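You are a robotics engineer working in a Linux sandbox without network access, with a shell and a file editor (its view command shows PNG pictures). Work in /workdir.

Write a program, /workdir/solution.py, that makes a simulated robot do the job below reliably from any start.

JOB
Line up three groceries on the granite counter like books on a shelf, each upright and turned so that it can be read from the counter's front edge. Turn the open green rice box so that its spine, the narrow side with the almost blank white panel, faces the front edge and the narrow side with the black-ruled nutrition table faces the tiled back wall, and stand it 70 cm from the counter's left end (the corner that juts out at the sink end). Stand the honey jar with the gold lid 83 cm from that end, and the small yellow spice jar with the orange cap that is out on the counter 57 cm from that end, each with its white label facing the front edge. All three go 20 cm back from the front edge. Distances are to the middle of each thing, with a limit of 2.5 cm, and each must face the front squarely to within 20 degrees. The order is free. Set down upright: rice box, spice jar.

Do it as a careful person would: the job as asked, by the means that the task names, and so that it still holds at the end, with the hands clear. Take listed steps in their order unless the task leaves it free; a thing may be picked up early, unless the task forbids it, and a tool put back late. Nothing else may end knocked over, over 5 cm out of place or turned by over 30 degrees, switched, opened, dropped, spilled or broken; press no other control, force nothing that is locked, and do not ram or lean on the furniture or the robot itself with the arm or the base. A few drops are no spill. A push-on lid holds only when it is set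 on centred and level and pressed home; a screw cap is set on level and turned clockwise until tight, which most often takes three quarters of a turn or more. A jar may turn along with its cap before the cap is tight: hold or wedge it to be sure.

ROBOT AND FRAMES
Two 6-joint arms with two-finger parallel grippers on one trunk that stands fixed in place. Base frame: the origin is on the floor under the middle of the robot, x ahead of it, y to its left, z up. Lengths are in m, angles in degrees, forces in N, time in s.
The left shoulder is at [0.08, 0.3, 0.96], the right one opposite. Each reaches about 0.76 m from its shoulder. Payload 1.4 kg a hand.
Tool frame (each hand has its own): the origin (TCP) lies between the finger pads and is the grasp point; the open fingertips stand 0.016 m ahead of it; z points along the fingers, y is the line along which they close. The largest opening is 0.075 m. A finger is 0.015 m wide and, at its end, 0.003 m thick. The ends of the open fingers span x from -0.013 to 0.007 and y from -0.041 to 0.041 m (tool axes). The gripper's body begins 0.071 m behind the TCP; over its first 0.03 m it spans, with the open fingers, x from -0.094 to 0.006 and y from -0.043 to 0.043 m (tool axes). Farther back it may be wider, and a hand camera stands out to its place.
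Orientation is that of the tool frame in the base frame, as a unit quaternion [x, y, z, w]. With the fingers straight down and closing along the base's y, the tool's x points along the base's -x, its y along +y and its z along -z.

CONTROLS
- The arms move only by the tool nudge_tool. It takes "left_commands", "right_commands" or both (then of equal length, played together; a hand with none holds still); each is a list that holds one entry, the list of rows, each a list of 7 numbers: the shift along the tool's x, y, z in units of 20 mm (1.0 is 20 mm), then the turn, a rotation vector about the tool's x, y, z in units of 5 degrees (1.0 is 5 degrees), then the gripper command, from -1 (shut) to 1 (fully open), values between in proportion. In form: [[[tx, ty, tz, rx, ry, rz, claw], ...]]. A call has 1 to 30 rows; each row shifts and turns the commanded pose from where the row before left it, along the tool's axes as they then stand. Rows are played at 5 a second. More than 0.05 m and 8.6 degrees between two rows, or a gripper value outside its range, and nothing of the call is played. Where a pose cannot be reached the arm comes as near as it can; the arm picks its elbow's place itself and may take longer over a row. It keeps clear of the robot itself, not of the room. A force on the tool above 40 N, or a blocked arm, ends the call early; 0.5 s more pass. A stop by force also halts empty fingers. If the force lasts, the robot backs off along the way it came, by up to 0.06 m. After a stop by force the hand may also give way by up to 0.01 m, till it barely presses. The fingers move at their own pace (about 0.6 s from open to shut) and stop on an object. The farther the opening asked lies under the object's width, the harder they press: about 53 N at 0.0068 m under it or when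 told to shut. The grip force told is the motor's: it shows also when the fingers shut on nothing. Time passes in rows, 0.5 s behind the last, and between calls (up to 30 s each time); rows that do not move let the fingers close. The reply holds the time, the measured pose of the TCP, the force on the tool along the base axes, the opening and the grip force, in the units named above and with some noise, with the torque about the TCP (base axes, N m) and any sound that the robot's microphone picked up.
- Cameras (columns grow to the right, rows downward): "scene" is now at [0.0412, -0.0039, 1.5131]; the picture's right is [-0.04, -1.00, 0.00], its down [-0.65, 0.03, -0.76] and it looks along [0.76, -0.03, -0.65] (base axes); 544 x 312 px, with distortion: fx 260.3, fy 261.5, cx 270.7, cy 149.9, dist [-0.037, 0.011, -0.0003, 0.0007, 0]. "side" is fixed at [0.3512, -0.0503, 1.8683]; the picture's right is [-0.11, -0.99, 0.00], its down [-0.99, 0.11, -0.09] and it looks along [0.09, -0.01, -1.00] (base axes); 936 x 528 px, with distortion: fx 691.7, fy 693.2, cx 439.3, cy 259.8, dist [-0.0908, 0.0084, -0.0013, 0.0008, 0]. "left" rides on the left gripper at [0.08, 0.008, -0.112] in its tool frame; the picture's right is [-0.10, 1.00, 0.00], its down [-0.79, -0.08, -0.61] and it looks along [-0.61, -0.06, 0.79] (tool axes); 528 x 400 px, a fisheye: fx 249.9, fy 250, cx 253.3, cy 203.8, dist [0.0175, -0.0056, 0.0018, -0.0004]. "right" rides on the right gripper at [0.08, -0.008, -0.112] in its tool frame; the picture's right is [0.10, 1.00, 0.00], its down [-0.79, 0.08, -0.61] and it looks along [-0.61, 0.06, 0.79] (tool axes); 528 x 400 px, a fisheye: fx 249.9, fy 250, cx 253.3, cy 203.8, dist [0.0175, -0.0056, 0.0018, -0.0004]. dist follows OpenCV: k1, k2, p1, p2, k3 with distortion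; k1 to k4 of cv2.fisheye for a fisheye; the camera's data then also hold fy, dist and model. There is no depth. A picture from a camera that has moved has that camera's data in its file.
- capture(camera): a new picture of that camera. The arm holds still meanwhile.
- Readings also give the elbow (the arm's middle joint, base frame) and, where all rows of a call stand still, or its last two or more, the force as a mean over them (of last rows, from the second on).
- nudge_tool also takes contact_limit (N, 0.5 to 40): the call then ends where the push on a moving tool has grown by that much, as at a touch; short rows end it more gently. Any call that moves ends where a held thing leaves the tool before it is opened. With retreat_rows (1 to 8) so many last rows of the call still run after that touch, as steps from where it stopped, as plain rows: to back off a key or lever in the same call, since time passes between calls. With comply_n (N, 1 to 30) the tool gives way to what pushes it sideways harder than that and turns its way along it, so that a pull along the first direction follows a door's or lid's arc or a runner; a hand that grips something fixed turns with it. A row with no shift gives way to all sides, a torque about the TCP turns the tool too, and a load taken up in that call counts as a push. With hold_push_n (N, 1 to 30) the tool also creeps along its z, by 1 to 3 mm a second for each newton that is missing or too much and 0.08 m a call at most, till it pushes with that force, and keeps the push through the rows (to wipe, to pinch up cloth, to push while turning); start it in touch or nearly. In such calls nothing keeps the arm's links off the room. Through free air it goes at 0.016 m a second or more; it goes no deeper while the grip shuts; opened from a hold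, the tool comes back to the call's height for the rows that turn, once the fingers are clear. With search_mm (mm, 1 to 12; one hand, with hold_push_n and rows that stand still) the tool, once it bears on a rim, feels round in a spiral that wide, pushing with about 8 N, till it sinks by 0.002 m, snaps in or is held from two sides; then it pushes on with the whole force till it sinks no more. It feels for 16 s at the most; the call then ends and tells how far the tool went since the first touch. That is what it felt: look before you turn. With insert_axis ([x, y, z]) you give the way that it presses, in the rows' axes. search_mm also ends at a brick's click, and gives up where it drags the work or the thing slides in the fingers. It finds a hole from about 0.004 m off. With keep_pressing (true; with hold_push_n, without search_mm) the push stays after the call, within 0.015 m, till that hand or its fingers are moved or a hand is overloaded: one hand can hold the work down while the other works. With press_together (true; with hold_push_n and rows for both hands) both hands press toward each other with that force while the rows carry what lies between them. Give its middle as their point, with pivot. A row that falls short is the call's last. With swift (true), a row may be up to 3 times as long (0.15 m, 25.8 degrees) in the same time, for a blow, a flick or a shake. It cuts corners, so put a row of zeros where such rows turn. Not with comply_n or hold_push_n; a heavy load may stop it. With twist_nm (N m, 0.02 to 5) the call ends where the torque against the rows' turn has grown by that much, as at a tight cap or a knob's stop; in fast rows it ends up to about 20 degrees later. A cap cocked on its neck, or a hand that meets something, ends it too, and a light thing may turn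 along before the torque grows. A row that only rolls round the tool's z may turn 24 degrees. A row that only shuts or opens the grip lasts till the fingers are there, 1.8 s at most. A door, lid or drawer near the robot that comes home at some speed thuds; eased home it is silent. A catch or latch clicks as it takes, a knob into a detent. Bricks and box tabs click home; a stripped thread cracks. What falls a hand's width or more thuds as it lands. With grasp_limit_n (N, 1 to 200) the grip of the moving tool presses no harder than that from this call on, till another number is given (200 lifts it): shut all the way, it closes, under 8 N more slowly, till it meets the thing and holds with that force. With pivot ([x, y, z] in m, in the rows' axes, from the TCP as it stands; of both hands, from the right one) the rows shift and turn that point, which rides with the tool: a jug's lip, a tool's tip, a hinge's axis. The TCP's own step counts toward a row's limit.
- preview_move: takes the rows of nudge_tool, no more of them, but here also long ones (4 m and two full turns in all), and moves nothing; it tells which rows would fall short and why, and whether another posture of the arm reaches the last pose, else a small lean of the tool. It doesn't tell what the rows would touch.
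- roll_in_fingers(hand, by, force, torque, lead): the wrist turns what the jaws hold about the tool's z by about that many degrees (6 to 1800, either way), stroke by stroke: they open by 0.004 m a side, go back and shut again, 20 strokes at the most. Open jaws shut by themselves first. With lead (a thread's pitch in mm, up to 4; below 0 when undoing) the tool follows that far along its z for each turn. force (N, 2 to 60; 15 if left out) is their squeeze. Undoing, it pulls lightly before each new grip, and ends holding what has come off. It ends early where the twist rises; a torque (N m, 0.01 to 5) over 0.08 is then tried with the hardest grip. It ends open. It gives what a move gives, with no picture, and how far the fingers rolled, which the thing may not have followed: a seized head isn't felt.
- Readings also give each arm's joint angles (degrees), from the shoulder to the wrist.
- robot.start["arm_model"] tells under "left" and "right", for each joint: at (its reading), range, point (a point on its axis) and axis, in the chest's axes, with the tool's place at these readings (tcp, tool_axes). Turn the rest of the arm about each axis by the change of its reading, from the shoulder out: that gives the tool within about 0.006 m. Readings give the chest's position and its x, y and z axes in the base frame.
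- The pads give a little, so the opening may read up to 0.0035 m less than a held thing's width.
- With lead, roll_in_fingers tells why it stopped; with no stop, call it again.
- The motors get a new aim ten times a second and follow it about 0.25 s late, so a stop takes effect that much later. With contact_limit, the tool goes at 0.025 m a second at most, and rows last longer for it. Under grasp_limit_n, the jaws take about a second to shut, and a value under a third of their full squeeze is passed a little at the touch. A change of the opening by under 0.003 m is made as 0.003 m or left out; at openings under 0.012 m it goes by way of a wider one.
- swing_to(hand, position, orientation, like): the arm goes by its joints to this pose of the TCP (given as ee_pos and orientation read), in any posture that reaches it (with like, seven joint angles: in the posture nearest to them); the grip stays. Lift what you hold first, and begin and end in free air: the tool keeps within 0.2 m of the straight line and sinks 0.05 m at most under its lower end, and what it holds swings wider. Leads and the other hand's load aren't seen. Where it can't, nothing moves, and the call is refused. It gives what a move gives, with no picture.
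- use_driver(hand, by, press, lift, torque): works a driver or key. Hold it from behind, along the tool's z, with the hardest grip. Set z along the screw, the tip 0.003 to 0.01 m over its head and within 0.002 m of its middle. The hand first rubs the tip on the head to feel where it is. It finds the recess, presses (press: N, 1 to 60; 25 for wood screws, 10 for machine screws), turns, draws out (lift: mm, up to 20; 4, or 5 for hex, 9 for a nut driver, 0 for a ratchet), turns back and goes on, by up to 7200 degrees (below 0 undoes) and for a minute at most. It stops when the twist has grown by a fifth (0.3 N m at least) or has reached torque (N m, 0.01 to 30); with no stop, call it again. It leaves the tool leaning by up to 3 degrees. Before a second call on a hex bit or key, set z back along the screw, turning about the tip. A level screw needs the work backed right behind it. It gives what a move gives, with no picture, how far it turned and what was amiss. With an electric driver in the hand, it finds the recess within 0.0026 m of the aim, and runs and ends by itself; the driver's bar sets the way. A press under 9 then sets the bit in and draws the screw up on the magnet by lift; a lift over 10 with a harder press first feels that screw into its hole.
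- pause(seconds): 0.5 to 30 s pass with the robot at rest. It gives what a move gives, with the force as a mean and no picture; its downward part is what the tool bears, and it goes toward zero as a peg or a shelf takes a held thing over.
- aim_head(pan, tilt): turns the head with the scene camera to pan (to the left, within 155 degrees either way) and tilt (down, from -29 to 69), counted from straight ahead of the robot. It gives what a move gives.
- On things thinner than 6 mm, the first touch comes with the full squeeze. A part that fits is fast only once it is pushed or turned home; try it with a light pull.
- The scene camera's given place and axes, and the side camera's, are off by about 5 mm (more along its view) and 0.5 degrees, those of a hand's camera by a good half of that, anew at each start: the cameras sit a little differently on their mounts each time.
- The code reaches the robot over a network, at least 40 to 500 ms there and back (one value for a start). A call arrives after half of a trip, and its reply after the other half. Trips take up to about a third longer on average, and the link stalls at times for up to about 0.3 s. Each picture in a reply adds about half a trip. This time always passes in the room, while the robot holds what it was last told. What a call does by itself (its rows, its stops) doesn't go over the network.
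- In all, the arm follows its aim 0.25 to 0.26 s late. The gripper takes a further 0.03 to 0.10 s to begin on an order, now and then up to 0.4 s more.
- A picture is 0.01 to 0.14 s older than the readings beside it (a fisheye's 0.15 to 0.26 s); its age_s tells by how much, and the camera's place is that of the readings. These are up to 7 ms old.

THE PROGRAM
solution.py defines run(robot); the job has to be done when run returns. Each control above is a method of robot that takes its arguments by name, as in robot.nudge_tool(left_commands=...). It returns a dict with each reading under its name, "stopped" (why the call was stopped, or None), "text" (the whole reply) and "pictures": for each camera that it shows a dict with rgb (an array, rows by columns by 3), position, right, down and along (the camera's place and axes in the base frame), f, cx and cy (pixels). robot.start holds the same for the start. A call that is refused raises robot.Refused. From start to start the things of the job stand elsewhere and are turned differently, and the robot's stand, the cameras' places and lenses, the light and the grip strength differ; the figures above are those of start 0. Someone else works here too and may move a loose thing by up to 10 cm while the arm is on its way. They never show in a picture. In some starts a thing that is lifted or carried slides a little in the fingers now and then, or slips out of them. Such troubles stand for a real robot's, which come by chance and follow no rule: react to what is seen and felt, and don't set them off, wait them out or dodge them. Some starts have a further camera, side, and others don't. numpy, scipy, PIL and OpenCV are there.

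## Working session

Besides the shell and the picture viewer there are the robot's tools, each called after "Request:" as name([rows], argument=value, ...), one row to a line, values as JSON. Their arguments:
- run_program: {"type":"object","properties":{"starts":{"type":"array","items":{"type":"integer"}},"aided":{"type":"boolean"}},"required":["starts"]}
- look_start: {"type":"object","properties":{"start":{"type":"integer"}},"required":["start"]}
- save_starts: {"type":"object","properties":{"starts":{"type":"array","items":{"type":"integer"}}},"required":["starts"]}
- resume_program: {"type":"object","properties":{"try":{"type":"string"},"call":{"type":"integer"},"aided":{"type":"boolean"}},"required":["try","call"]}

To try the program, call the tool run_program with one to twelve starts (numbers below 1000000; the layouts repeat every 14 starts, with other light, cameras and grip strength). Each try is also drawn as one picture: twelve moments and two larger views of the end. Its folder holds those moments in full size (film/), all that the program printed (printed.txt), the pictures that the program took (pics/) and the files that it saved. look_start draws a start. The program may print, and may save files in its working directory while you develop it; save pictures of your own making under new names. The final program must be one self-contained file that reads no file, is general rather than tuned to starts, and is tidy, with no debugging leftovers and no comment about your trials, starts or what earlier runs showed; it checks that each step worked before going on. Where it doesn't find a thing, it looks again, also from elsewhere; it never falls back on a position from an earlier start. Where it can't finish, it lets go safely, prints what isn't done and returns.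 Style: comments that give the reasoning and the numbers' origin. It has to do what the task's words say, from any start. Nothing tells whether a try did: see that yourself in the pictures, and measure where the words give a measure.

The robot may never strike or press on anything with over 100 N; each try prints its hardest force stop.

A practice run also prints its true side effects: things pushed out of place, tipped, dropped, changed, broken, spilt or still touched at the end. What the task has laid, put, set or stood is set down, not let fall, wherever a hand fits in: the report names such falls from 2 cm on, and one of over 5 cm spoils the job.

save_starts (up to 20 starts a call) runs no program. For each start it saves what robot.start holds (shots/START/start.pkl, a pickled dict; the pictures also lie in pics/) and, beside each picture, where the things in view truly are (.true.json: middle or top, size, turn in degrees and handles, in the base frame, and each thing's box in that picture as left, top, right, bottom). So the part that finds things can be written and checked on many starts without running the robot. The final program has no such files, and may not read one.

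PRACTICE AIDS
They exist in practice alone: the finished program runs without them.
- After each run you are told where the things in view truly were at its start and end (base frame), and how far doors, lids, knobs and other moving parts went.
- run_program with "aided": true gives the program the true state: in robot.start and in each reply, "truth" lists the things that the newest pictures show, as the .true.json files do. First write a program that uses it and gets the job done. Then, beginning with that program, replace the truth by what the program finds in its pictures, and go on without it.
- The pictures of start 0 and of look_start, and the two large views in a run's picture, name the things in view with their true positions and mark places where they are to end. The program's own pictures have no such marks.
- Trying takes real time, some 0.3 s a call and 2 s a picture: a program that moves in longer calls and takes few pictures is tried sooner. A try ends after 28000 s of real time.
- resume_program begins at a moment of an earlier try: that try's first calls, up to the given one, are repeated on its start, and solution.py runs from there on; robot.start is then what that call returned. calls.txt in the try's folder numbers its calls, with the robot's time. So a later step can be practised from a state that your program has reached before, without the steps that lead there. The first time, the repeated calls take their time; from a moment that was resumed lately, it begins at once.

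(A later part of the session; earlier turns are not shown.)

Request:
run_program(starts=[1,3,22,25,27,5], aided=true)

```text
start 1: the program crashed; ended at 27 s after 18 calls; force stops 0; side effects: none; picture: runs/009_start1/film.png
truly, at the start (base frame, m): long grain rice box middle [0.468, -0.036, 0.985], turned -90.0 degrees; counter front strip top [0.48, -0.35, 0.9], turned -90.0 degrees; honey jar middle [0.55, -0.409, 0.948], turned 146.0 degrees; spice jar middle [0.529, 0.211, 0.95], turned 8.0 degrees; lid middle [0.529, 0.211, 0.994], turned 8.0 degrees; lid middle [0.55, -0.409, 0.992], turned 146.0 degrees; top left drawer unit drawer middle [0.593, 0.39, 0.78], slid to 0.0 (shut 0.0, open 0.475); kitchen scale tare button middle [0.654, 0.465, 0.919], slid to -0.0 (shut 0.0, open 0.002); second left drawer unit drawer middle [0.593, 0.39, 0.636], slid to 0.0 (shut 0.0, open 0.475); right pan cupboard door middle [0.394, -0.221, 0.511], turned to 0.0 degrees (shut 0.0, open 108.0); water jug middle [0.72, 0.29, 0.972], turned 110.0 degrees; top right drawer unit drawer middle [0.593, -0.6, 0.78], slid to 0.0 (shut 0.0, open 0.475)
truly, at the end (base frame, m): long grain rice box middle [0.468, -0.036, 0.985], turned -90.0 degrees; counter front strip top [0.48, -0.35, 0.9], turned -90.0 degrees; honey jar middle [0.55, -0.409, 0.948], turned 146.0 degrees; spice jar middle [0.529, 0.211, 0.95], turned 8.0 degrees
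truly, parts that move: top left drawer unit drawer slides from 0 (shut) to 475 (open) mm: 0 at the start, 0 to 0 on the way, 0 at the end; kitchen scale tare button slides from 0 (shut) to 2 (open) mm: -0 at the start, -0 to -0 on the way, -0 at the end; second left drawer unit drawer slides from 0 (shut) to 475 (open) mm: 0 at the start, 0 to 0 on the way, 0 at the end; right pan cupboard door turns from 0 (shut) to 108 (open) degrees: 0 at the start, 0 to 0 on the way, 0 at the end; top right drawer unit drawer slides from 0 (shut) to 475 (open) mm: 0 at the start, 0 to 0 on the way, 0 at the end
 12.6 corner [0.349 0.643 0.9  ] 0.026466831290808228
 12.6   glance rice box [ 0.467 -0.038 86.2  ] 0.78 err -0.9 -2.5 -4
 12.6   glance honey jar [ 0.55  -0.412  0.   ] 0.49 err -0.2 -3.4 -56
 12.6   glance spice jar [0.531 0.212 0.   ] 0.65 err 2.0 0.6 82
Traceback (most recent call last):
  File "solution.py", line 1237, in run
    job.do()
    ~~~~~~^^
  File "solution.py", line 1220, in do
    thing, move = self.choose(todo)
                  ~~~~~~~~~~~^^^^^^
  File "solution.py", line 1082, in choose
    move = self.homeward(thing, self.others(thing))
  File "solution.py", line 1072, in homeward
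    move = self.planner.move(thing, others, foot, facing, kept)
  File "solution.py", line 930, in move
    taking = self.access(arm, thing, thing.foot, thing.facing + thing.sides, tilt, others)
  File "solution.py", line 888, in access
    return np.min([self.ease(arm, *hand_pose(thing, foot, azimuths, tilt, *stop), others) for stop in stops], 0)
                   ~~~~~~~~~^^^^^^^^^^^^^^^^^^^^^^^^^^^^^^^^^^^^^^^^^^^^^^^^^^^^^^^^^^^^^
  File "solution.py", line 882, in ease
    return np.min([(self.gap(hand, things) - HAND[:, 3]).min(-1), self.gap(forearm, things).min(-1) - FOREARM,
                    ~~~~~~~~^^^^^^^^^^^^^^
  File "solution.py", line 875, in gap
    return np.min(gaps + [thing.gap(points) for thing in things], 0)
                          ~~~~~~~~~^^^^^^^^
  File "solution.py", line 435, in gap
    return outside(length((points - self.foot)[..., :2]) - self.radius, points[..., 2] - TOP - self.height)
                           ~~~~~~~^~~~~~~~~~~
TypeError: unsupported operand type(s) for -: 'float' and 'NoneType'

start 3: the program ran to its end; ended at 411 s after 247 calls; force stops 0; side effects: none; picture: runs/009_start3/film.png
truly, at the start (base frame, m): long grain rice box middle [0.477, 0.003, 0.985], turned -90.0 degrees; counter front strip top [0.48, -0.25, 0.9], turned -90.0 degrees; honey jar middle [0.511, -0.299, 0.948], turned 56.0 degrees; spice jar middle [0.521, 0.31, 0.95], turned -35.0 degrees; lid middle [0.511, -0.299, 0.992], turned 56.0 degrees; lid middle [0.521, 0.31, 0.994], turned -35.0 degrees; top left drawer unit drawer middle [0.593, 0.49, 0.78], slid to 0.0 (shut 0.0, open 0.475); top right drawer unit drawer middle [0.593, -0.5, 0.78], slid to 0.0 (shut 0.0, open 0.475); right pan cupboard door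 middle [0.394, -0.121, 0.511], turned to 0.0 degrees (shut 0.0, open 108.0); left pan cupboard door middle [0.394, 0.121, 0.511], turned to 0.0 degrees (shut 0.0, open 108.0); second left drawer unit drawer middle [0.593, 0.49, 0.636], slid to 0.0 (shut 0.0, open 0.475); second right drawer unit drawer middle [0.593, -0.5, 0.636], slid to 0.0 (shut 0.0, open 0.475); water jug middle [0.72, 0.39, 0.972], turned 110.0 degrees; kitchen scale tare button middle [0.654, 0.565, 0.919], slid to -0.0 (shut 0.0, open 0.002); left stove knob middle [0.654, -0.56, 0.958], turned to 0.0 degrees (shut 0.0, open 165.0)
truly, at the end (base frame, m): long grain rice box middle [0.55, 0.053, 0.985], turned -1.0 degrees; counter front strip top [0.48, -0.25, 0.9], turned -90.0 degrees; honey jar middle [0.541, -0.08, 0.948], turned -88.0 degrees; spice jar middle [0.544, 0.198, 0.95], turned -84.0 degrees; lid middle [0.544, 0.198, 0.994], turned -84.0 degrees; water jug middle [0.72, 0.39, 0.972], turned 110.0 degrees; lid middle [0.541, -0.08, 0.992], turned -88.0 degrees; bamboo board middle [0.778, 0.046, 0.909], turned -90.0 degrees; top left drawer unit drawer middle [0.593, 0.49, 0.78], slid to 0.0 (shut 0.0, open 0.475); kitchen scale tare button middle [0.654, 0.565, 0.919], slid to -0.0 (shut 0.0, open 0.002); flour tin lid middle [0.905, 0.385, 1.006], turned -90.0 degrees; flour tin middle [0.905, 0.385, 0.95], turned -90.0 degrees; kitchen scale middle [0.74, 0.62, 0.909], turned -90.0 degrees
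truly, parts that move: top left drawer unit drawer slides from 0 (shut) to 475 (open) mm: 0 at the start, 0 to 0 on the way, 0 at the end; top right drawer unit drawer slides from 0 (shut) to 475 (open) mm: 0 at the start, 0 to 0 on the way, 0 at the end; right pan cupboard door turns from 0 (shut) to 108 (open) degrees: 0 at the start, 0 to 0 on the way, 0 at the end; left pan cupboard door turns from 0 (shut) to 108 (open) degrees: 0 at the start, 0 to 0 on the way, 0 at the end; second left drawer unit drawer slides from 0 (shut) to 475 (open) mm: 0 at the start, 0 to 0 on the way, 0 at the end; second right drawer unit drawer slides from 0 (shut) to 475 (open) mm: 0 at the start, 0 to 0 on the way, 0 at the end; kitchen scale tare button slides from 0 (shut) to 2 (open) mm: -0 at the start, -0 to -0 on the way, -0 at the end; left stove knob turns from 0 (shut) to 165 (open) degrees: 0 at the start, 0 to 0 on the way, 0 at the end
2.0 [-0.4   -0.5    1.969] 0.0403
372.2   press 0.4 [-0.1  1.  -1.6] 0.0403
378.7   located (319, 341) shift [-0.506 -1.682 -1.932] change [-0.014 -3.438  1.1  ] twist [-1.378  1.843  0.817]
378.7   inspect spice jar [0.543 0.19 ] 183.0 0.75 err 2.3 -4.0 -6 0.232
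378.7 spice jar left az -62 -> -65 tilt 50 to [0.551 0.183] 180 via [0.547 0.187 0.5  ]
381.1    reach [1.428 0.993 0.443] [ 0.261  0.21  -0.076] dq [-0.052  0.58  -1.125  0.96   0.177 -0.312] trim [0. 0. 0. 0. 0. 0.]
382.3   located (328, 347) shift [-0.5    1.205 -1.316] change [0.006 2.887 0.616] twist [-1.28   1.79   1.085]
382.3   inspect spice jar [0.548 0.179] 178.0 0.77 err 7.3 -14.5 -11 0.206
384.5    reach [ 1.207  0.951 -0.884] [ 0.337  0.038 -0.105] dq [-0.041  0.412 -0.595  0.49   0.209 -0.385] trim [0. 0. 0. 0. 0. 0.]
387.6   shut 0.0398 28.6 [ 1.693 -0.951  1.684]
389.7      (moved spice jar [-0.004  0.     0.011] 0.0 )
389.7    reach [ 0.807 -0.949  5.016] [ 0.08  -0.287 -0.259] dq [ 0.115  0.057 -1.179  0.997  0.007 -0.236] trim [0. 0. 0. 0. 0. 0.]
391.0    reach [1.307 1.451 4.916] [ 0.153 -0.388  0.08 ] dq [-0.136 -0.08  -0.928  0.75   0.114 -0.19 ] trim [ 0.1  0.  -0.6  0.5  0.  -0.1]
392.3      (moved spice jar [0.001 0.    0.008] -1.0 )
392.3    reach [-0.193 -1.349 -3.684] [-0.079  0.043 -0.083] dq [ 0.141  0.048  0.786 -0.869 -0.036  0.117] trim [-0.  -0.  -1.1  0.9  0.1 -0.2]
393.6      (moved spice jar [ 0.001  0.    -0.003] 0.0 )
394.8      (moved spice jar [0.002 0.001 0.004] -3.0 )
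396.0   located (253, 266) shift [-0.987  0.259 -1.873] change [-0.488 -0.946 -0.557] twist [-1.057  1.984  0.939]
396.0      truth {'name': 'spice jar', 'centre': [0.542, 0.195, 0.97], 'size': [0.043, 0.043, 0.1], 'yaw': -85.0, 'tilt': 1, 'foot_top_z': [0.92, 1.02]}
396.0   carried [-1.403 -3.474  2.927] 0.0398
397.9    reach [-0.297  0.274 -2.5  ] [-0.238  0.251  0.091] dq [-0.102  0.065  0.485 -0.416 -0.225  0.156] trim [ 0.1  0.  -0.7  0.4  0.  -0.2]
399.1      (moved spice jar [-0.001  0.    -0.009] 1.0 )
399.1   down 14.3 [-0.5 -1.4  0.9] 0.0398
400.7      (moved spice jar [ 0.     0.001 -0.01 ] -1.0 )
400.7   down 3.8 [-0.3  0.2  0.4] 0.0398
402.2      (moved spice jar [ 0.001  0.    -0.003] 0.0 )
402.2   down 1.0 [-0.3   -1.5    1.027] 0.0398
403.9   press 0.5 [ 0.  -0.2 -0.5] 0.0398
410.8   located (313, 340) shift [-0.555 -1.2   -1.456] change [ 0.432 -1.459  0.417] twist [-1.373  1.829  0.92 ]
410.8   inspect spice jar [0.546 0.193] 179.0 0.78 err 1.9 -4.9 -7 0.23
410.8 END 410.8

start 22: the program ran to its end; ended at 271 s after 132 calls; force stops 0; side effects: none; picture: runs/009_start22/film.png
truly, at the start (base frame, m): long grain rice box middle [0.501, -0.105, 0.985], turned -90.0 degrees; counter front strip top [0.48, -0.35, 0.9], turned -90.0 degrees; honey jar middle [0.549, -0.248, 0.948], turned -120.0 degrees; spice jar middle [0.572, 0.231, 0.95], turned 55.0 degrees; lid middle [0.549, -0.248, 0.992], turned -120.0 degrees; lid middle [0.572, 0.231, 0.994], turned 55.0 degrees; top left drawer unit drawer middle [0.593, 0.39, 0.78], slid to 0.0 (shut 0.0, open 0.475); kitchen scale tare button middle [0.654, 0.465, 0.919], slid to -0.0 (shut 0.0, open 0.002); second left drawer unit drawer middle [0.593, 0.39, 0.636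], slid to 0.0 (shut 0.0, open 0.475); right pan cupboard door middle [0.394, -0.221, 0.511], turned to 0.0 degrees (shut 0.0, open 108.0); top right drawer unit drawer middle [0.593, -0.6, 0.78], slid to 0.0 (shut 0.0, open 0.475); water jug middle [0.72, 0.29, 0.972], turned 110.0 degrees
truly, at the end (base frame, m): long grain rice box middle [0.55, -0.055, 0.985], turned 0.0 degrees; counter front strip top [0.48, -0.35, 0.9], turned -90.0 degrees; honey jar middle [0.543, -0.174, 0.948], turned -84.0 degrees; spice jar middle [0.548, 0.092, 0.95], turned -78.0 degrees
truly, parts that move: top left drawer unit drawer slides from 0 (shut) to 475 (open) mm: 0 at the start, 0 to 0 on the way, 0 at the end; kitchen scale tare button slides from 0 (shut) to 2 (open) mm: -0 at the start, -0 to -0 on the way, -0 at the end; second left drawer unit drawer slides from 0 (shut) to 475 (open) mm: 0 at the start, 0 to 0 on the way, 0 at the end; right pan cupboard door turns from 0 (shut) to 108 (open) degrees: 0 at the start, 0 to 0 on the way, 0 at the end; top right drawer unit drawer slides from 0 (shut) to 475 (open) mm: 0 at the start, 0 to 0 on the way, 0 at the end; left stove knob turns from 0 (shut) to 165 (open) degrees: 0 at the start, 0 to 0 on the way, 0 at the end; blender speed dial turns from 0 (shut) to 120 (open) degrees: 0 at the start, 0 to 0 on the way, 0 at the end
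63 0.5  ]
220.5    reach [ 0.182 -1.04   4.335] [-0.225 -0.391 -0.027] dq [ 0.093 -0.198 -0.594  0.47  -0.027  0.155] trim [0. 0. 0. 0. 0. 0.]
222.0    reach [ 0.382  1.06  -1.265] [-0.041 -0.188  0.01 ] dq [-0.128 -0.28   0.83  -0.902 -0.009 -0.202] trim [ 0.  -0.1 -0.3  0.2 -0.   0.1]
223.4   located (267, 272) shift [-3.817 -0.039  0.435] change [ 0.486  2.898 -0.027] twist [ 1.273  0.042 -0.393]
223.4   inspect spice jar [0.579 0.241] 318.0 0.64 err 6.9 10.0 -7 0.185
226.1    reach [ 0.011 -0.847 -3.035] [-0.066  0.175 -0.293] dq [ 0.041 -0.009  0.646 -0.732 -0.218 -0.293] trim [ 0.  -0.1 -0.3  0.2 -0.   0.1]
227.6    reach [-0.489  0.153 -2.035] [0.198 0.065 0.099] dq [ 0.053  0.069  0.372 -0.233  0.215  0.1  ] trim [ 0.1 -0.1  0.  -0.1 -0.1 -0.1]
230.9   shut 0.0408 30.2 [ 0.289 -1.153 -0.965]
233.2      (moved spice jar [0.   0.   0.02] 0.0 )
233.2    reach [ 0.111  1.153 -1.435] [0.103 0.129 0.214] dq [-0.104  0.218 -0.073  0.109  0.096  0.117] trim [ 0.1 -0.1  0.  -0.1 -0.1 -0.1]
238.2      (moved spice jar [-0.021 -0.065 -0.006] -65.0 )
243.3      (moved spice jar [-0.001 -0.068  0.006] -67.0 )
244.7   located (196, 205) shift [ 0.345  5.484 -0.291] change [ 4.162  5.522 -0.726] twist [ 0.236 -1.44   0.145]
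244.7      truth {'name': 'spice jar', 'centre': [0.552, 0.097, 0.97], 'size': [0.043, 0.043, 0.1], 'yaw': -77.0, 'tilt': 3, 'foot_top_z': [0.919, 1.022]}
244.7   carried [4.062 5.284 1.909] 0.0408
247.1      (moved spice jar [-0.005 -0.006  0.003] -1.0 )
247.1    reach [ 1.138  1.116 -3.1  ] [0.223 0.407 0.095] dq [-0.117  0.659 -0.625  0.53   0.099 -0.15 ] trim [ 0.1 -0.1  0.  -0.1 -0.1 -0.1]
248.6    reach [ 0.038 -1.384 -1.6  ] [0.058 0.211 0.1  ] dq [ 0.172  0.144  0.088 -0.303  0.148  0.367] trim [ 0.   0.2 -0.3  0.1 -0.1 -0.1]
250.0      (moved spice jar [ 0.    0.   -0.01] 0.0 )
250.0   down 12.1 [-0.8  0.1  0.6] 0.0408
251.5      (moved spice jar [ 0.     0.    -0.011] 0.0 )
251.5   down 1.0 [-0.7 -0.9 -0.5] 0.0408
252.8   down 0.3 [0.8   0.8   0.309] 0.0408
254.7   press -1.1 [-0.8 -0.1 -1.4] 0.0408
262.3   located (326, 357) shift [-0.036  3.067  0.084] change [-0.381 -2.417  0.375] twist [ 0.017 -1.477 -0.281]
262.3   inspect spice jar [0.549 0.083] 187.0 0.77 err 0.9 -9.4 -5 0.236
262.3   transit 6 ease 0.047 0.079
270.1   glance rice box [ 0.547 -0.052  1.5  ] 0.42 err -3.0 2.6 2
270.1   glance honey jar [ 0.544 -0.176  0.   ] 0.65 err 0.8 -2.2 174
270.1   glance spice jar [0.551 0.094 0.   ] 0.63 err 2.9 1.6 168
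270.1 END 270.1

start 25: the program ran to its end; ended at 458 s after 269 calls; force stops 0; side effects: none; picture: runs/009_start25/film.png
truly, at the start (base frame, m): long grain rice box middle [0.495, -0.173, 0.985], turned -90.0 degrees; counter front strip top [0.48, -0.35, 0.9], turned -90.0 degrees; honey jar middle [0.542, -0.39, 0.948], turned -172.0 degrees; spice jar middle [0.516, 0.22, 0.95], turned -137.0 degrees; lid middle [0.516, 0.22, 0.994], turned -137.0 degrees; lid middle [0.542, -0.39, 0.992], turned -172.0 degrees; top left drawer unit drawer middle [0.593, 0.39, 0.78], slid to 0.0 (shut 0.0, open 0.475); kitchen scale tare button middle [0.654, 0.465, 0.919], slid to -0.0 (shut 0.0, open 0.002); right pan cupboard door middle [0.394, -0.221, 0.511], turned to 0.0 degrees (shut 0.0, open 108.0); second left drawer unit drawer middle [0.593, 0.39, 0.636], slid to 0.0 (shut 0.0, open 0.475); top right drawer unit drawer middle [0.593, -0.6, 0.78], slid to 0.0 (shut 0.0, open 0.475); water jug middle [0.72, 0.29, 0.972], turned 110.0 degrees
truly, at the end (base frame, m): long grain rice box middle [0.547, -0.048, 0.985], turned 2.0 degrees; counter front strip top [0.48, -0.35, 0.9], turned -90.0 degrees; honey jar middle [0.545, -0.181, 0.948], turned -88.0 degrees; spice jar middle [0.54, 0.082, 0.95], turned -89.0 degrees
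truly, parts that move: top left drawer unit drawer slides from 0 (shut) to 475 (open) mm: 0 at the start, 0 to 0 on the way, 0 at the end; kitchen scale tare button slides from 0 (shut) to 2 (open) mm: -0 at the start, -0 to -0 on the way, -0 at the end; right pan cupboard door turns from 0 (shut) to 108 (open) degrees: 0 at the start, 0 to 0 on the way, 0 at the end; second left drawer unit drawer slides from 0 (shut) to 475 (open) mm: 0 at the start, 0 to 0 on the way, 0 at the end; top right drawer unit drawer slides from 0 (shut) to 475 (open) mm: 0 at the start, 0 to 0 on the way, 0 at the end; left stove knob turns from 0 (shut) to 165 (open) degrees: 0 at the start, 0 to 0 on the way, 0 at the end; second right drawer unit drawer slides from 0 (shut) to 475 (open) mm: 0 at the start, 0 to 0 on the way, 0 at the end
09 -0.071  0.057] dq [-0.084  0.19  -0.446  0.19   0.011 -0.051] trim [0. 0. 0. 0. 0. 0.]
422.2   located (265, 291) shift [-2.305 -4.869 14.567] change [-0.978 -1.702  0.041] twist [ 0.102 -4.595  0.915]
422.2   inspect spice jar [0.545 0.08 ] 174.0 0.76 err 8.2 -2.1 -6 0.199
424.4    reach [ 2.355 -0.417  0.533] [-0.142 -0.015  0.001] dq [-0.12   0.443 -0.757  0.243 -0.162  0.011] trim [0. 0. 0. 0. 0. 0.]
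427.2      (moved spice jar [-0.001 -0.003  0.   ] -2.0 )
427.2   shut 0.0412 26.6 [0.545 0.617 1.267]
429.4      (moved spice jar [-0.002  0.002  0.008] 0.0 )
429.4    reach [ 2.555 -0.317  8.133] [-0.281 -0.834  0.114] dq [-0.045 -0.314 -0.909  0.351  0.136 -0.003] trim [0. 0. 0. 0. 0. 0.]
431.1      (moved spice jar [0.001 0.    0.007] 0.0 )
431.1    reach [ 0.455 -1.617  1.233] [-0.026 -0.391 -0.044] dq [ 0.199 -0.053  0.009 -0.321  0.207  0.017] trim [-0.  -0.2 -0.5  0.2  0.1 -0. ]
432.1      (moved spice jar [0.002 0.004 0.001] 3.0 )
433.2   located (175, 195) shift [-1.952 -3.187 13.818] change [ 0.353  1.682 -0.749] twist [ 0.287 -4.579  1.031]
433.2      truth {'name': 'spice jar', 'centre': [0.537, 0.085, 0.966], 'size': [0.043, 0.043, 0.1], 'yaw': -89.0, 'tilt': 1, 'foot_top_z': [0.915, 1.016]}
433.2   carried [-1.791  2.925 -1.482] 0.0412
435.0      (moved spice jar [ 0.001 -0.002  0.005] 0.0 )
435.0    reach [ 1.291  0.075 -3.318] [0.141 0.202 0.304] dq [-0.002  0.565 -0.229 -0.057  0.25   0.16 ] trim [-0.  -0.2 -0.5  0.2  0.1 -0. ]
436.2    reach [-0.409 -0.825 -4.218] [ 0.01   0.425 -0.165] dq [ 0.027  0.376  0.173 -0.16  -0.226  0.027] trim [-0.   0.1 -0.6  0.1  0.2  0.1]
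437.4      (moved spice jar [ 0.    -0.001 -0.004] 0.0 )
437.4    reach [ 0.391  0.375 -1.118] [ 0.306  0.295 -0.004] dq [-0.019  0.364 -0.491  0.498  0.075 -0.147] trim [-0.   0.3 -0.5  0.1  0.1  0.1]
439.1      (moved spice jar [-0.001  0.001 -0.012] 0.0 )
439.1   down 6.5 [-0.7  0.8 -2.6] 0.0412
440.3      (moved spice jar [ 0.001 -0.001 -0.006] 0.0 )
440.3   down 0.4 [0.6   0.1   0.418] 0.0412
442.2   press -0.1 [ 0.5  0.1 -0.5] 0.0412
448.8   located (290, 318) shift [-1.569 -2.894 14.866] change [0.383 0.293 1.047] twist [ 0.031 -4.476  1.057]
448.8   inspect spice jar [0.543 0.082] 181.0 0.73 err 2.5 -0.4 0 0.235
448.8   transit 38 ease 0.041 0.079
457.5   glance rice box [ 0.542 -0.043  6.8  ] 0.31 err -5.2 4.9 5
457.5   glance honey jar [ 0.547 -0.18   0.   ] 0.63 err 2.3 0.8 178
457.5   glance spice jar [0.543 0.084 0.   ] 0.57 err 3.0 1.6 179
457.5 END 457.5

start 27: the program ran to its end; ended at 204 s after 114 calls; force stops 0; side effects: none; picture: runs/009_start27/film.png
truly, at the start (base frame, m): long grain rice box middle [0.503, 0.018, 0.985], turned -90.0 degrees; counter front strip top [0.48, -0.3, 0.9], turned -90.0 degrees; honey jar middle [0.559, -0.342, 0.948], turned 157.0 degrees; spice jar middle [0.552, 0.289, 0.95], turned 169.0 degrees; lid middle [0.552, 0.289, 0.994], turned 169.0 degrees; lid middle [0.559, -0.342, 0.992], turned 157.0 degrees; top left drawer unit drawer middle [0.593, 0.44, 0.78], slid to 0.0 (shut 0.0, open 0.475); top right drawer unit drawer middle [0.593, -0.55, 0.78], slid to 0.0 (shut 0.0, open 0.475); right pan cupboard door middle [0.394, -0.171, 0.511], turned to 0.0 degrees (shut 0.0, open 108.0); second left drawer unit drawer middle [0.593, 0.44, 0.636], slid to 0.0 (shut 0.0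, open 0.475); kitchen scale tare button middle [0.654, 0.515, 0.919], slid to -0.0 (shut 0.0, open 0.002); water jug middle [0.72, 0.34, 0.972], turned 110.0 degrees
truly, at the end (base frame, m): long grain rice box middle [0.56, -0.002, 0.994], turned -6.0 degrees; counter front strip top [0.48, -0.3, 0.9], turned -90.0 degrees; honey jar middle [0.559, -0.342, 0.948], turned 157.0 degrees; spice jar middle [0.552, 0.289, 0.95], turned 169.0 degrees; lid middle [0.552, 0.289, 0.994], turned 169.0 degrees; bamboo board middle [0.778, -0.004, 0.909], turned -90.0 degrees; lid middle [0.559, -0.342, 0.992], turned 157.0 degrees; water jug middle [0.72, 0.34, 0.972], turned 110.0 degrees
truly, parts that move: top left drawer unit drawer slides from 0 (shut) to 475 (open) mm: 0 at the start, 0 to 0 on the way, 0 at the end; top right drawer unit drawer slides from 0 (shut) to 475 (open) mm: 0 at the start, 0 to 0 on the way, 0 at the end; right pan cupboard door turns from 0 (shut) to 108 (open) degrees: 0 at the start, 0 to 0 on the way, 0 at the end; second left drawer unit drawer slides from 0 (shut) to 475 (open) mm: 0 at the start, 0 to 0 on the way, 0 at the end; kitchen scale tare button slides from 0 (shut) to 2 (open) mm: -0 at the start, -0 to -0 on the way, -0 at the end; left stove knob turns from 0 (shut) to 165 (open) degrees: 0 at the start, 0 to 0 on the way, 0 at the end
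 ease 0.024 0.066
177.5   glance rice box [ 0.487 -0.009  5.2  ] 0.06 err -73.3 -7.1 11
177.5   glance honey jar [ 0.561 -0.344  0.   ] 0.69 err 2.3 -1.9 -67
177.5   glance spice jar [0.563 0.296 0.   ] 0.61 err 11.3 6.6 -79
179.2   located (284, 294) shift [-15.729  -6.809  13.965] change [ 0.109 -0.282  0.012] twist [-4.45  -2.58   0.076]
179.2   inspect rice box [   0.561    0.001 -181.686] 0.14 err 1.2 3.4 4
179.2 rice box left az 0 -> 0 tilt 62 to [0.551 0.004] 180 via [0.55  0.003 0.5  ]
179.2   transit 58 ease 0.024 0.066
183.7   glance rice box [ 0.509 -0.021  7.5  ] 0.05 err -51.3 -18.6 14
183.7   glance honey jar [ 0.562 -0.343  0.   ] 0.69 err 2.8 -1.4 -67
183.7   glance spice jar [0.563 0.295 0.   ] 0.62 err 10.8 6.1 -79
185.5   located (279, 289) shift [-15.654  -6.317  14.153] change [0.075 0.492 0.187] twist [-4.464 -2.643  0.1  ]
185.5   inspect rice box [   0.562    0.    -182.686] 0.15 err 1.7 2.4 3
185.5 rice box left az 0 -> 0 tilt 62 to [0.551 0.004] 180 via [0.55  0.003 0.5  ]
185.5   transit 58 ease 0.024 0.066
189.8   glance rice box [ 0.51  -0.018 12.   ] 0.05 err -49.8 -16.1 18
189.8   glance honey jar [ 0.561 -0.344  0.   ] 0.69 err 2.3 -1.9 -67
189.8   glance spice jar [0.564 0.296 0.   ] 0.6 err 12.3 6.6 -79
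191.6   located (273, 282) shift [-15.757  -6.536  14.085] change [-0.103 -0.219 -0.067] twist [-4.449 -2.58   0.098]
191.6   inspect rice box [   0.563    0.001 -181.686] 0.15 err 2.7 3.4 4
191.6 rice box left az 0 -> 0 tilt 62 to [0.551 0.004] 180 via [0.55  0.003 0.5  ]
191.6   transit 58 ease 0.024 0.066
196.0   glance rice box [  0.554   0.024 -12.1  ] 0.04 err -5.8 25.9 -6
196.0   glance honey jar [ 0.561 -0.344  0.   ] 0.69 err 2.3 -1.9 -67
196.0   glance spice jar [0.56  0.294 0.   ] 0.64 err 8.3 4.6 -79
197.8   located (285, 290) shift [-15.978  -6.52   14.181] change [-0.221  0.016  0.096] twist [-4.481 -2.612  0.093]
197.8   inspect rice box [   0.562    0.    -182.686] 0.15 err 1.7 2.4 3
197.8 rice box left az 0 -> 0 tilt 62 to [0.551 0.004] 180 via [0.55  0.003 0.5  ]
197.8   transit 58 ease 0.024 0.066
202.3   glance rice box [ 0.509 -0.022  7.5  ] 0.05 err -51.3 -20.1 14
202.3   glance honey jar [ 0.561 -0.344  0.   ] 0.69 err 2.3 -1.9 -67
202.3   glance spice jar [0.563 0.295 0.   ] 0.62 err 10.8 6.1 -79
204.0   located (285, 295) shift [-15.778  -6.623  14.1  ] change [ 0.199 -0.103 -0.081] twist [-4.455 -2.577  0.082]
204.0   inspect rice box [   0.562    0.001 -182.186] 0.14 err 2.2 2.9 4
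204.0 END 204.0

start 5: the program ran to its end; ended at 324 s after 199 calls; force stops 0; side effects: none; picture: runs/009_start5/film.png
truly, at the start (base frame, m): long grain rice box middle [0.469, 0.023, 0.985], turned -90.0 degrees; counter front strip top [0.48, -0.25, 0.9], turned -90.0 degrees; honey jar middle [0.521, -0.126, 0.948], turned 167.0 degrees; spice jar middle [0.523, 0.327, 0.95], turned -95.0 degrees; lid middle [0.523, 0.327, 0.994], turned -95.0 degrees; lid middle [0.521, -0.126, 0.992], turned 167.0 degrees; top left drawer unit drawer middle [0.593, 0.49, 0.78], slid to 0.0 (shut 0.0, open 0.475); top right drawer unit drawer middle [0.593, -0.5, 0.78], slid to 0.0 (shut 0.0, open 0.475); right pan cupboard door middle [0.394, -0.121, 0.511], turned to 0.0 degrees (shut 0.0, open 108.0); second left drawer unit drawer middle [0.593, 0.49, 0.636], slid to 0.0 (shut 0.0, open 0.475); left pan cupboard door middle [0.394, 0.121, 0.511], turned to 0.0 degrees (shut 0.0, open 108.0); second right drawer unit drawer middle [0.593, -0.5, 0.636], slid to 0.0 (shut 0.0, open 0.475); water jug middle [0.72, 0.39, 0.972], turned 110.0 degrees; kitchen scale tare button middle [0.654, 0.565, 0.919], slid to -0.0 (shut 0.0, open 0.002); left stove knob middle [0.654, -0.56, 0.958], turned to 0.0 degrees (shut 0.0, open 165.0)
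truly, at the end (base frame, m): long grain rice box middle [0.546, 0.048, 0.985], turned -1.0 degrees; counter front strip top [0.48, -0.25, 0.9], turned -90.0 degrees; honey jar middle [0.542, -0.08, 0.948], turned -88.0 degrees; spice jar middle [0.542, 0.19, 0.95], turned -85.0 degrees
truly, parts that move: top left drawer unit drawer slides from 0 (shut) to 475 (open) mm: 0 at the start, 0 to 0 on the way, 0 at the end; top right drawer unit drawer slides from 0 (shut) to 475 (open) mm: 0 at the start, 0 to 0 on the way, 0 at the end; right pan cupboard door turns from 0 (shut) to 108 (open) degrees: 0 at the start, 0 to 0 on the way, 0 at the end; second left drawer unit drawer slides from 0 (shut) to 475 (open) mm: 0 at the start, 0 to 0 on the way, 0 at the end; left pan cupboard door turns from 0 (shut) to 108 (open) degrees: 0 at the start, 0 to 0 on the way, 0 at the end; second right drawer unit drawer slides from 0 (shut) to 475 (open) mm: 0 at the start, 0 to 0 on the way, 0 at the end; kitchen scale tare button slides from 0 (shut) to 2 (open) mm: -0 at the start, -0 to -0 on the way, -0 at the end; left stove knob turns from 0 (shut) to 165 (open) degrees: 0 at the start, 0 to 0 on the way, 0 at the end
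ect spice jar [0.536 0.191] 174.0 0.75 err 2.1 -4.0 -5 0.229
290.3 spice jar left az -51 -> -45 tilt 50 to [0.551 0.182] 180 via [0.544 0.186 0.5  ]
292.1    reach [-0.836  0.746 -2.567] [-0.195  0.515  0.063] dq [-0.163  0.223  0.125  0.134 -0.21   0.056] trim [0. 0. 0. 0. 0. 0.]
293.2   located (339, 354) shift [-2.692  1.651  2.786] change [0.228 2.884 0.508] twist [-1.262  2.076  1.979]
293.2   inspect spice jar [0.542 0.184] 171.0 0.75 err 7.6 -10.5 -8 0.204
295.2    reach [ 1.019  0.649 -1.186] [-0.131  0.099 -0.03 ] dq [-0.153  0.34  -0.223  0.009 -0.224 -0.063] trim [0. 0. 0. 0. 0. 0.]
297.9   shut 0.0398 27.2 [ 1.181 -0.649  2.486]
300.2      (moved spice jar [-0.002  0.     0.01 ] 0.0 )
300.2    reach [ 0.219 -1.151  4.814] [-0.259 -0.294 -0.144] dq [ 0.047 -0.241 -0.543  0.436 -0.252  0.077] trim [0. 0. 0. 0. 0. 0.]
301.6      (moved spice jar [-0.001  0.     0.004] 0.0 )
301.6    reach [ 0.819 -0.051  1.114] [-0.016 -0.516  0.005] dq [ 0.001 -0.212  0.283 -0.577  0.009 -0.019] trim [ 0.  -0.1 -0.3  0.2 -0.1  0. ]
302.8      (moved spice jar [ 0.011 -0.005  0.   ] 6.0 )
303.8   located (217, 239) shift [-3.029  1.448  1.543] change [-0.336 -0.203 -1.243] twist [-1.229  2.05   1.885]
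303.8      truth {'name': 'spice jar', 'centre': [0.542, 0.19, 0.964], 'size': [0.043, 0.043, 0.1], 'yaw': -85.0, 'tilt': 0, 'foot_top_z': [0.914, 1.015]}
303.8   carried [ 1.146 -2.06  -1.457] 0.0398
305.1      (moved spice jar [-0.003  0.001 -0.001] 0.0 )
305.1    reach [ 1.354 -0.34   3.257] [ 0.045 -0.554  0.108] dq [ 0.071 -0.199 -0.191 -0.194  0.18   0.07 ] trim [ 0.  -0.1 -0.3  0.2 -0.1  0. ]
306.5      (moved spice jar [ 0.004 -0.001  0.004] 0.0 )
306.5    reach [-1.446  1.56  -1.643] [0.045 0.273 0.209] dq [-0.14  -0.185  0.496 -0.065  0.063  0.051] trim [ 0.1 -0.2 -0.4  0.1 -0.   0.1]
308.0      (moved spice jar [ 0.001  0.    -0.006] 0.0 )
308.0   down 12.9 [ 0.5 -0.2  3.3] 0.0398
309.6      (moved spice jar [-0.001  0.    -0.009] 0.0 )
309.6   down 4.1 [-0.2   -0.7    4.143] 0.0398
311.4   press 1.0 [-1.4  0.7 -3.1] 0.0398
317.6   located (323, 337) shift [-3.041 -1.072  2.382] change [-0.012 -2.52   0.839] twist [-1.457  1.999  1.65 ]
317.6   inspect spice jar [0.544 0.186] 178.0 0.73 err 2.0 -3.9 -7 0.234
317.6   transit 24 ease 0.041 0.069
324.2   glance rice box [0.543 0.049 2.4  ] 0.41 err -3.0 1.3 3
324.2   glance honey jar [ 0.546 -0.081  0.   ] 0.62 err 3.7 -1.0 178
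324.2   glance spice jar [0.545 0.191 0.   ] 0.61 err 3.0 1.1 175
324.2 END 324.2
```

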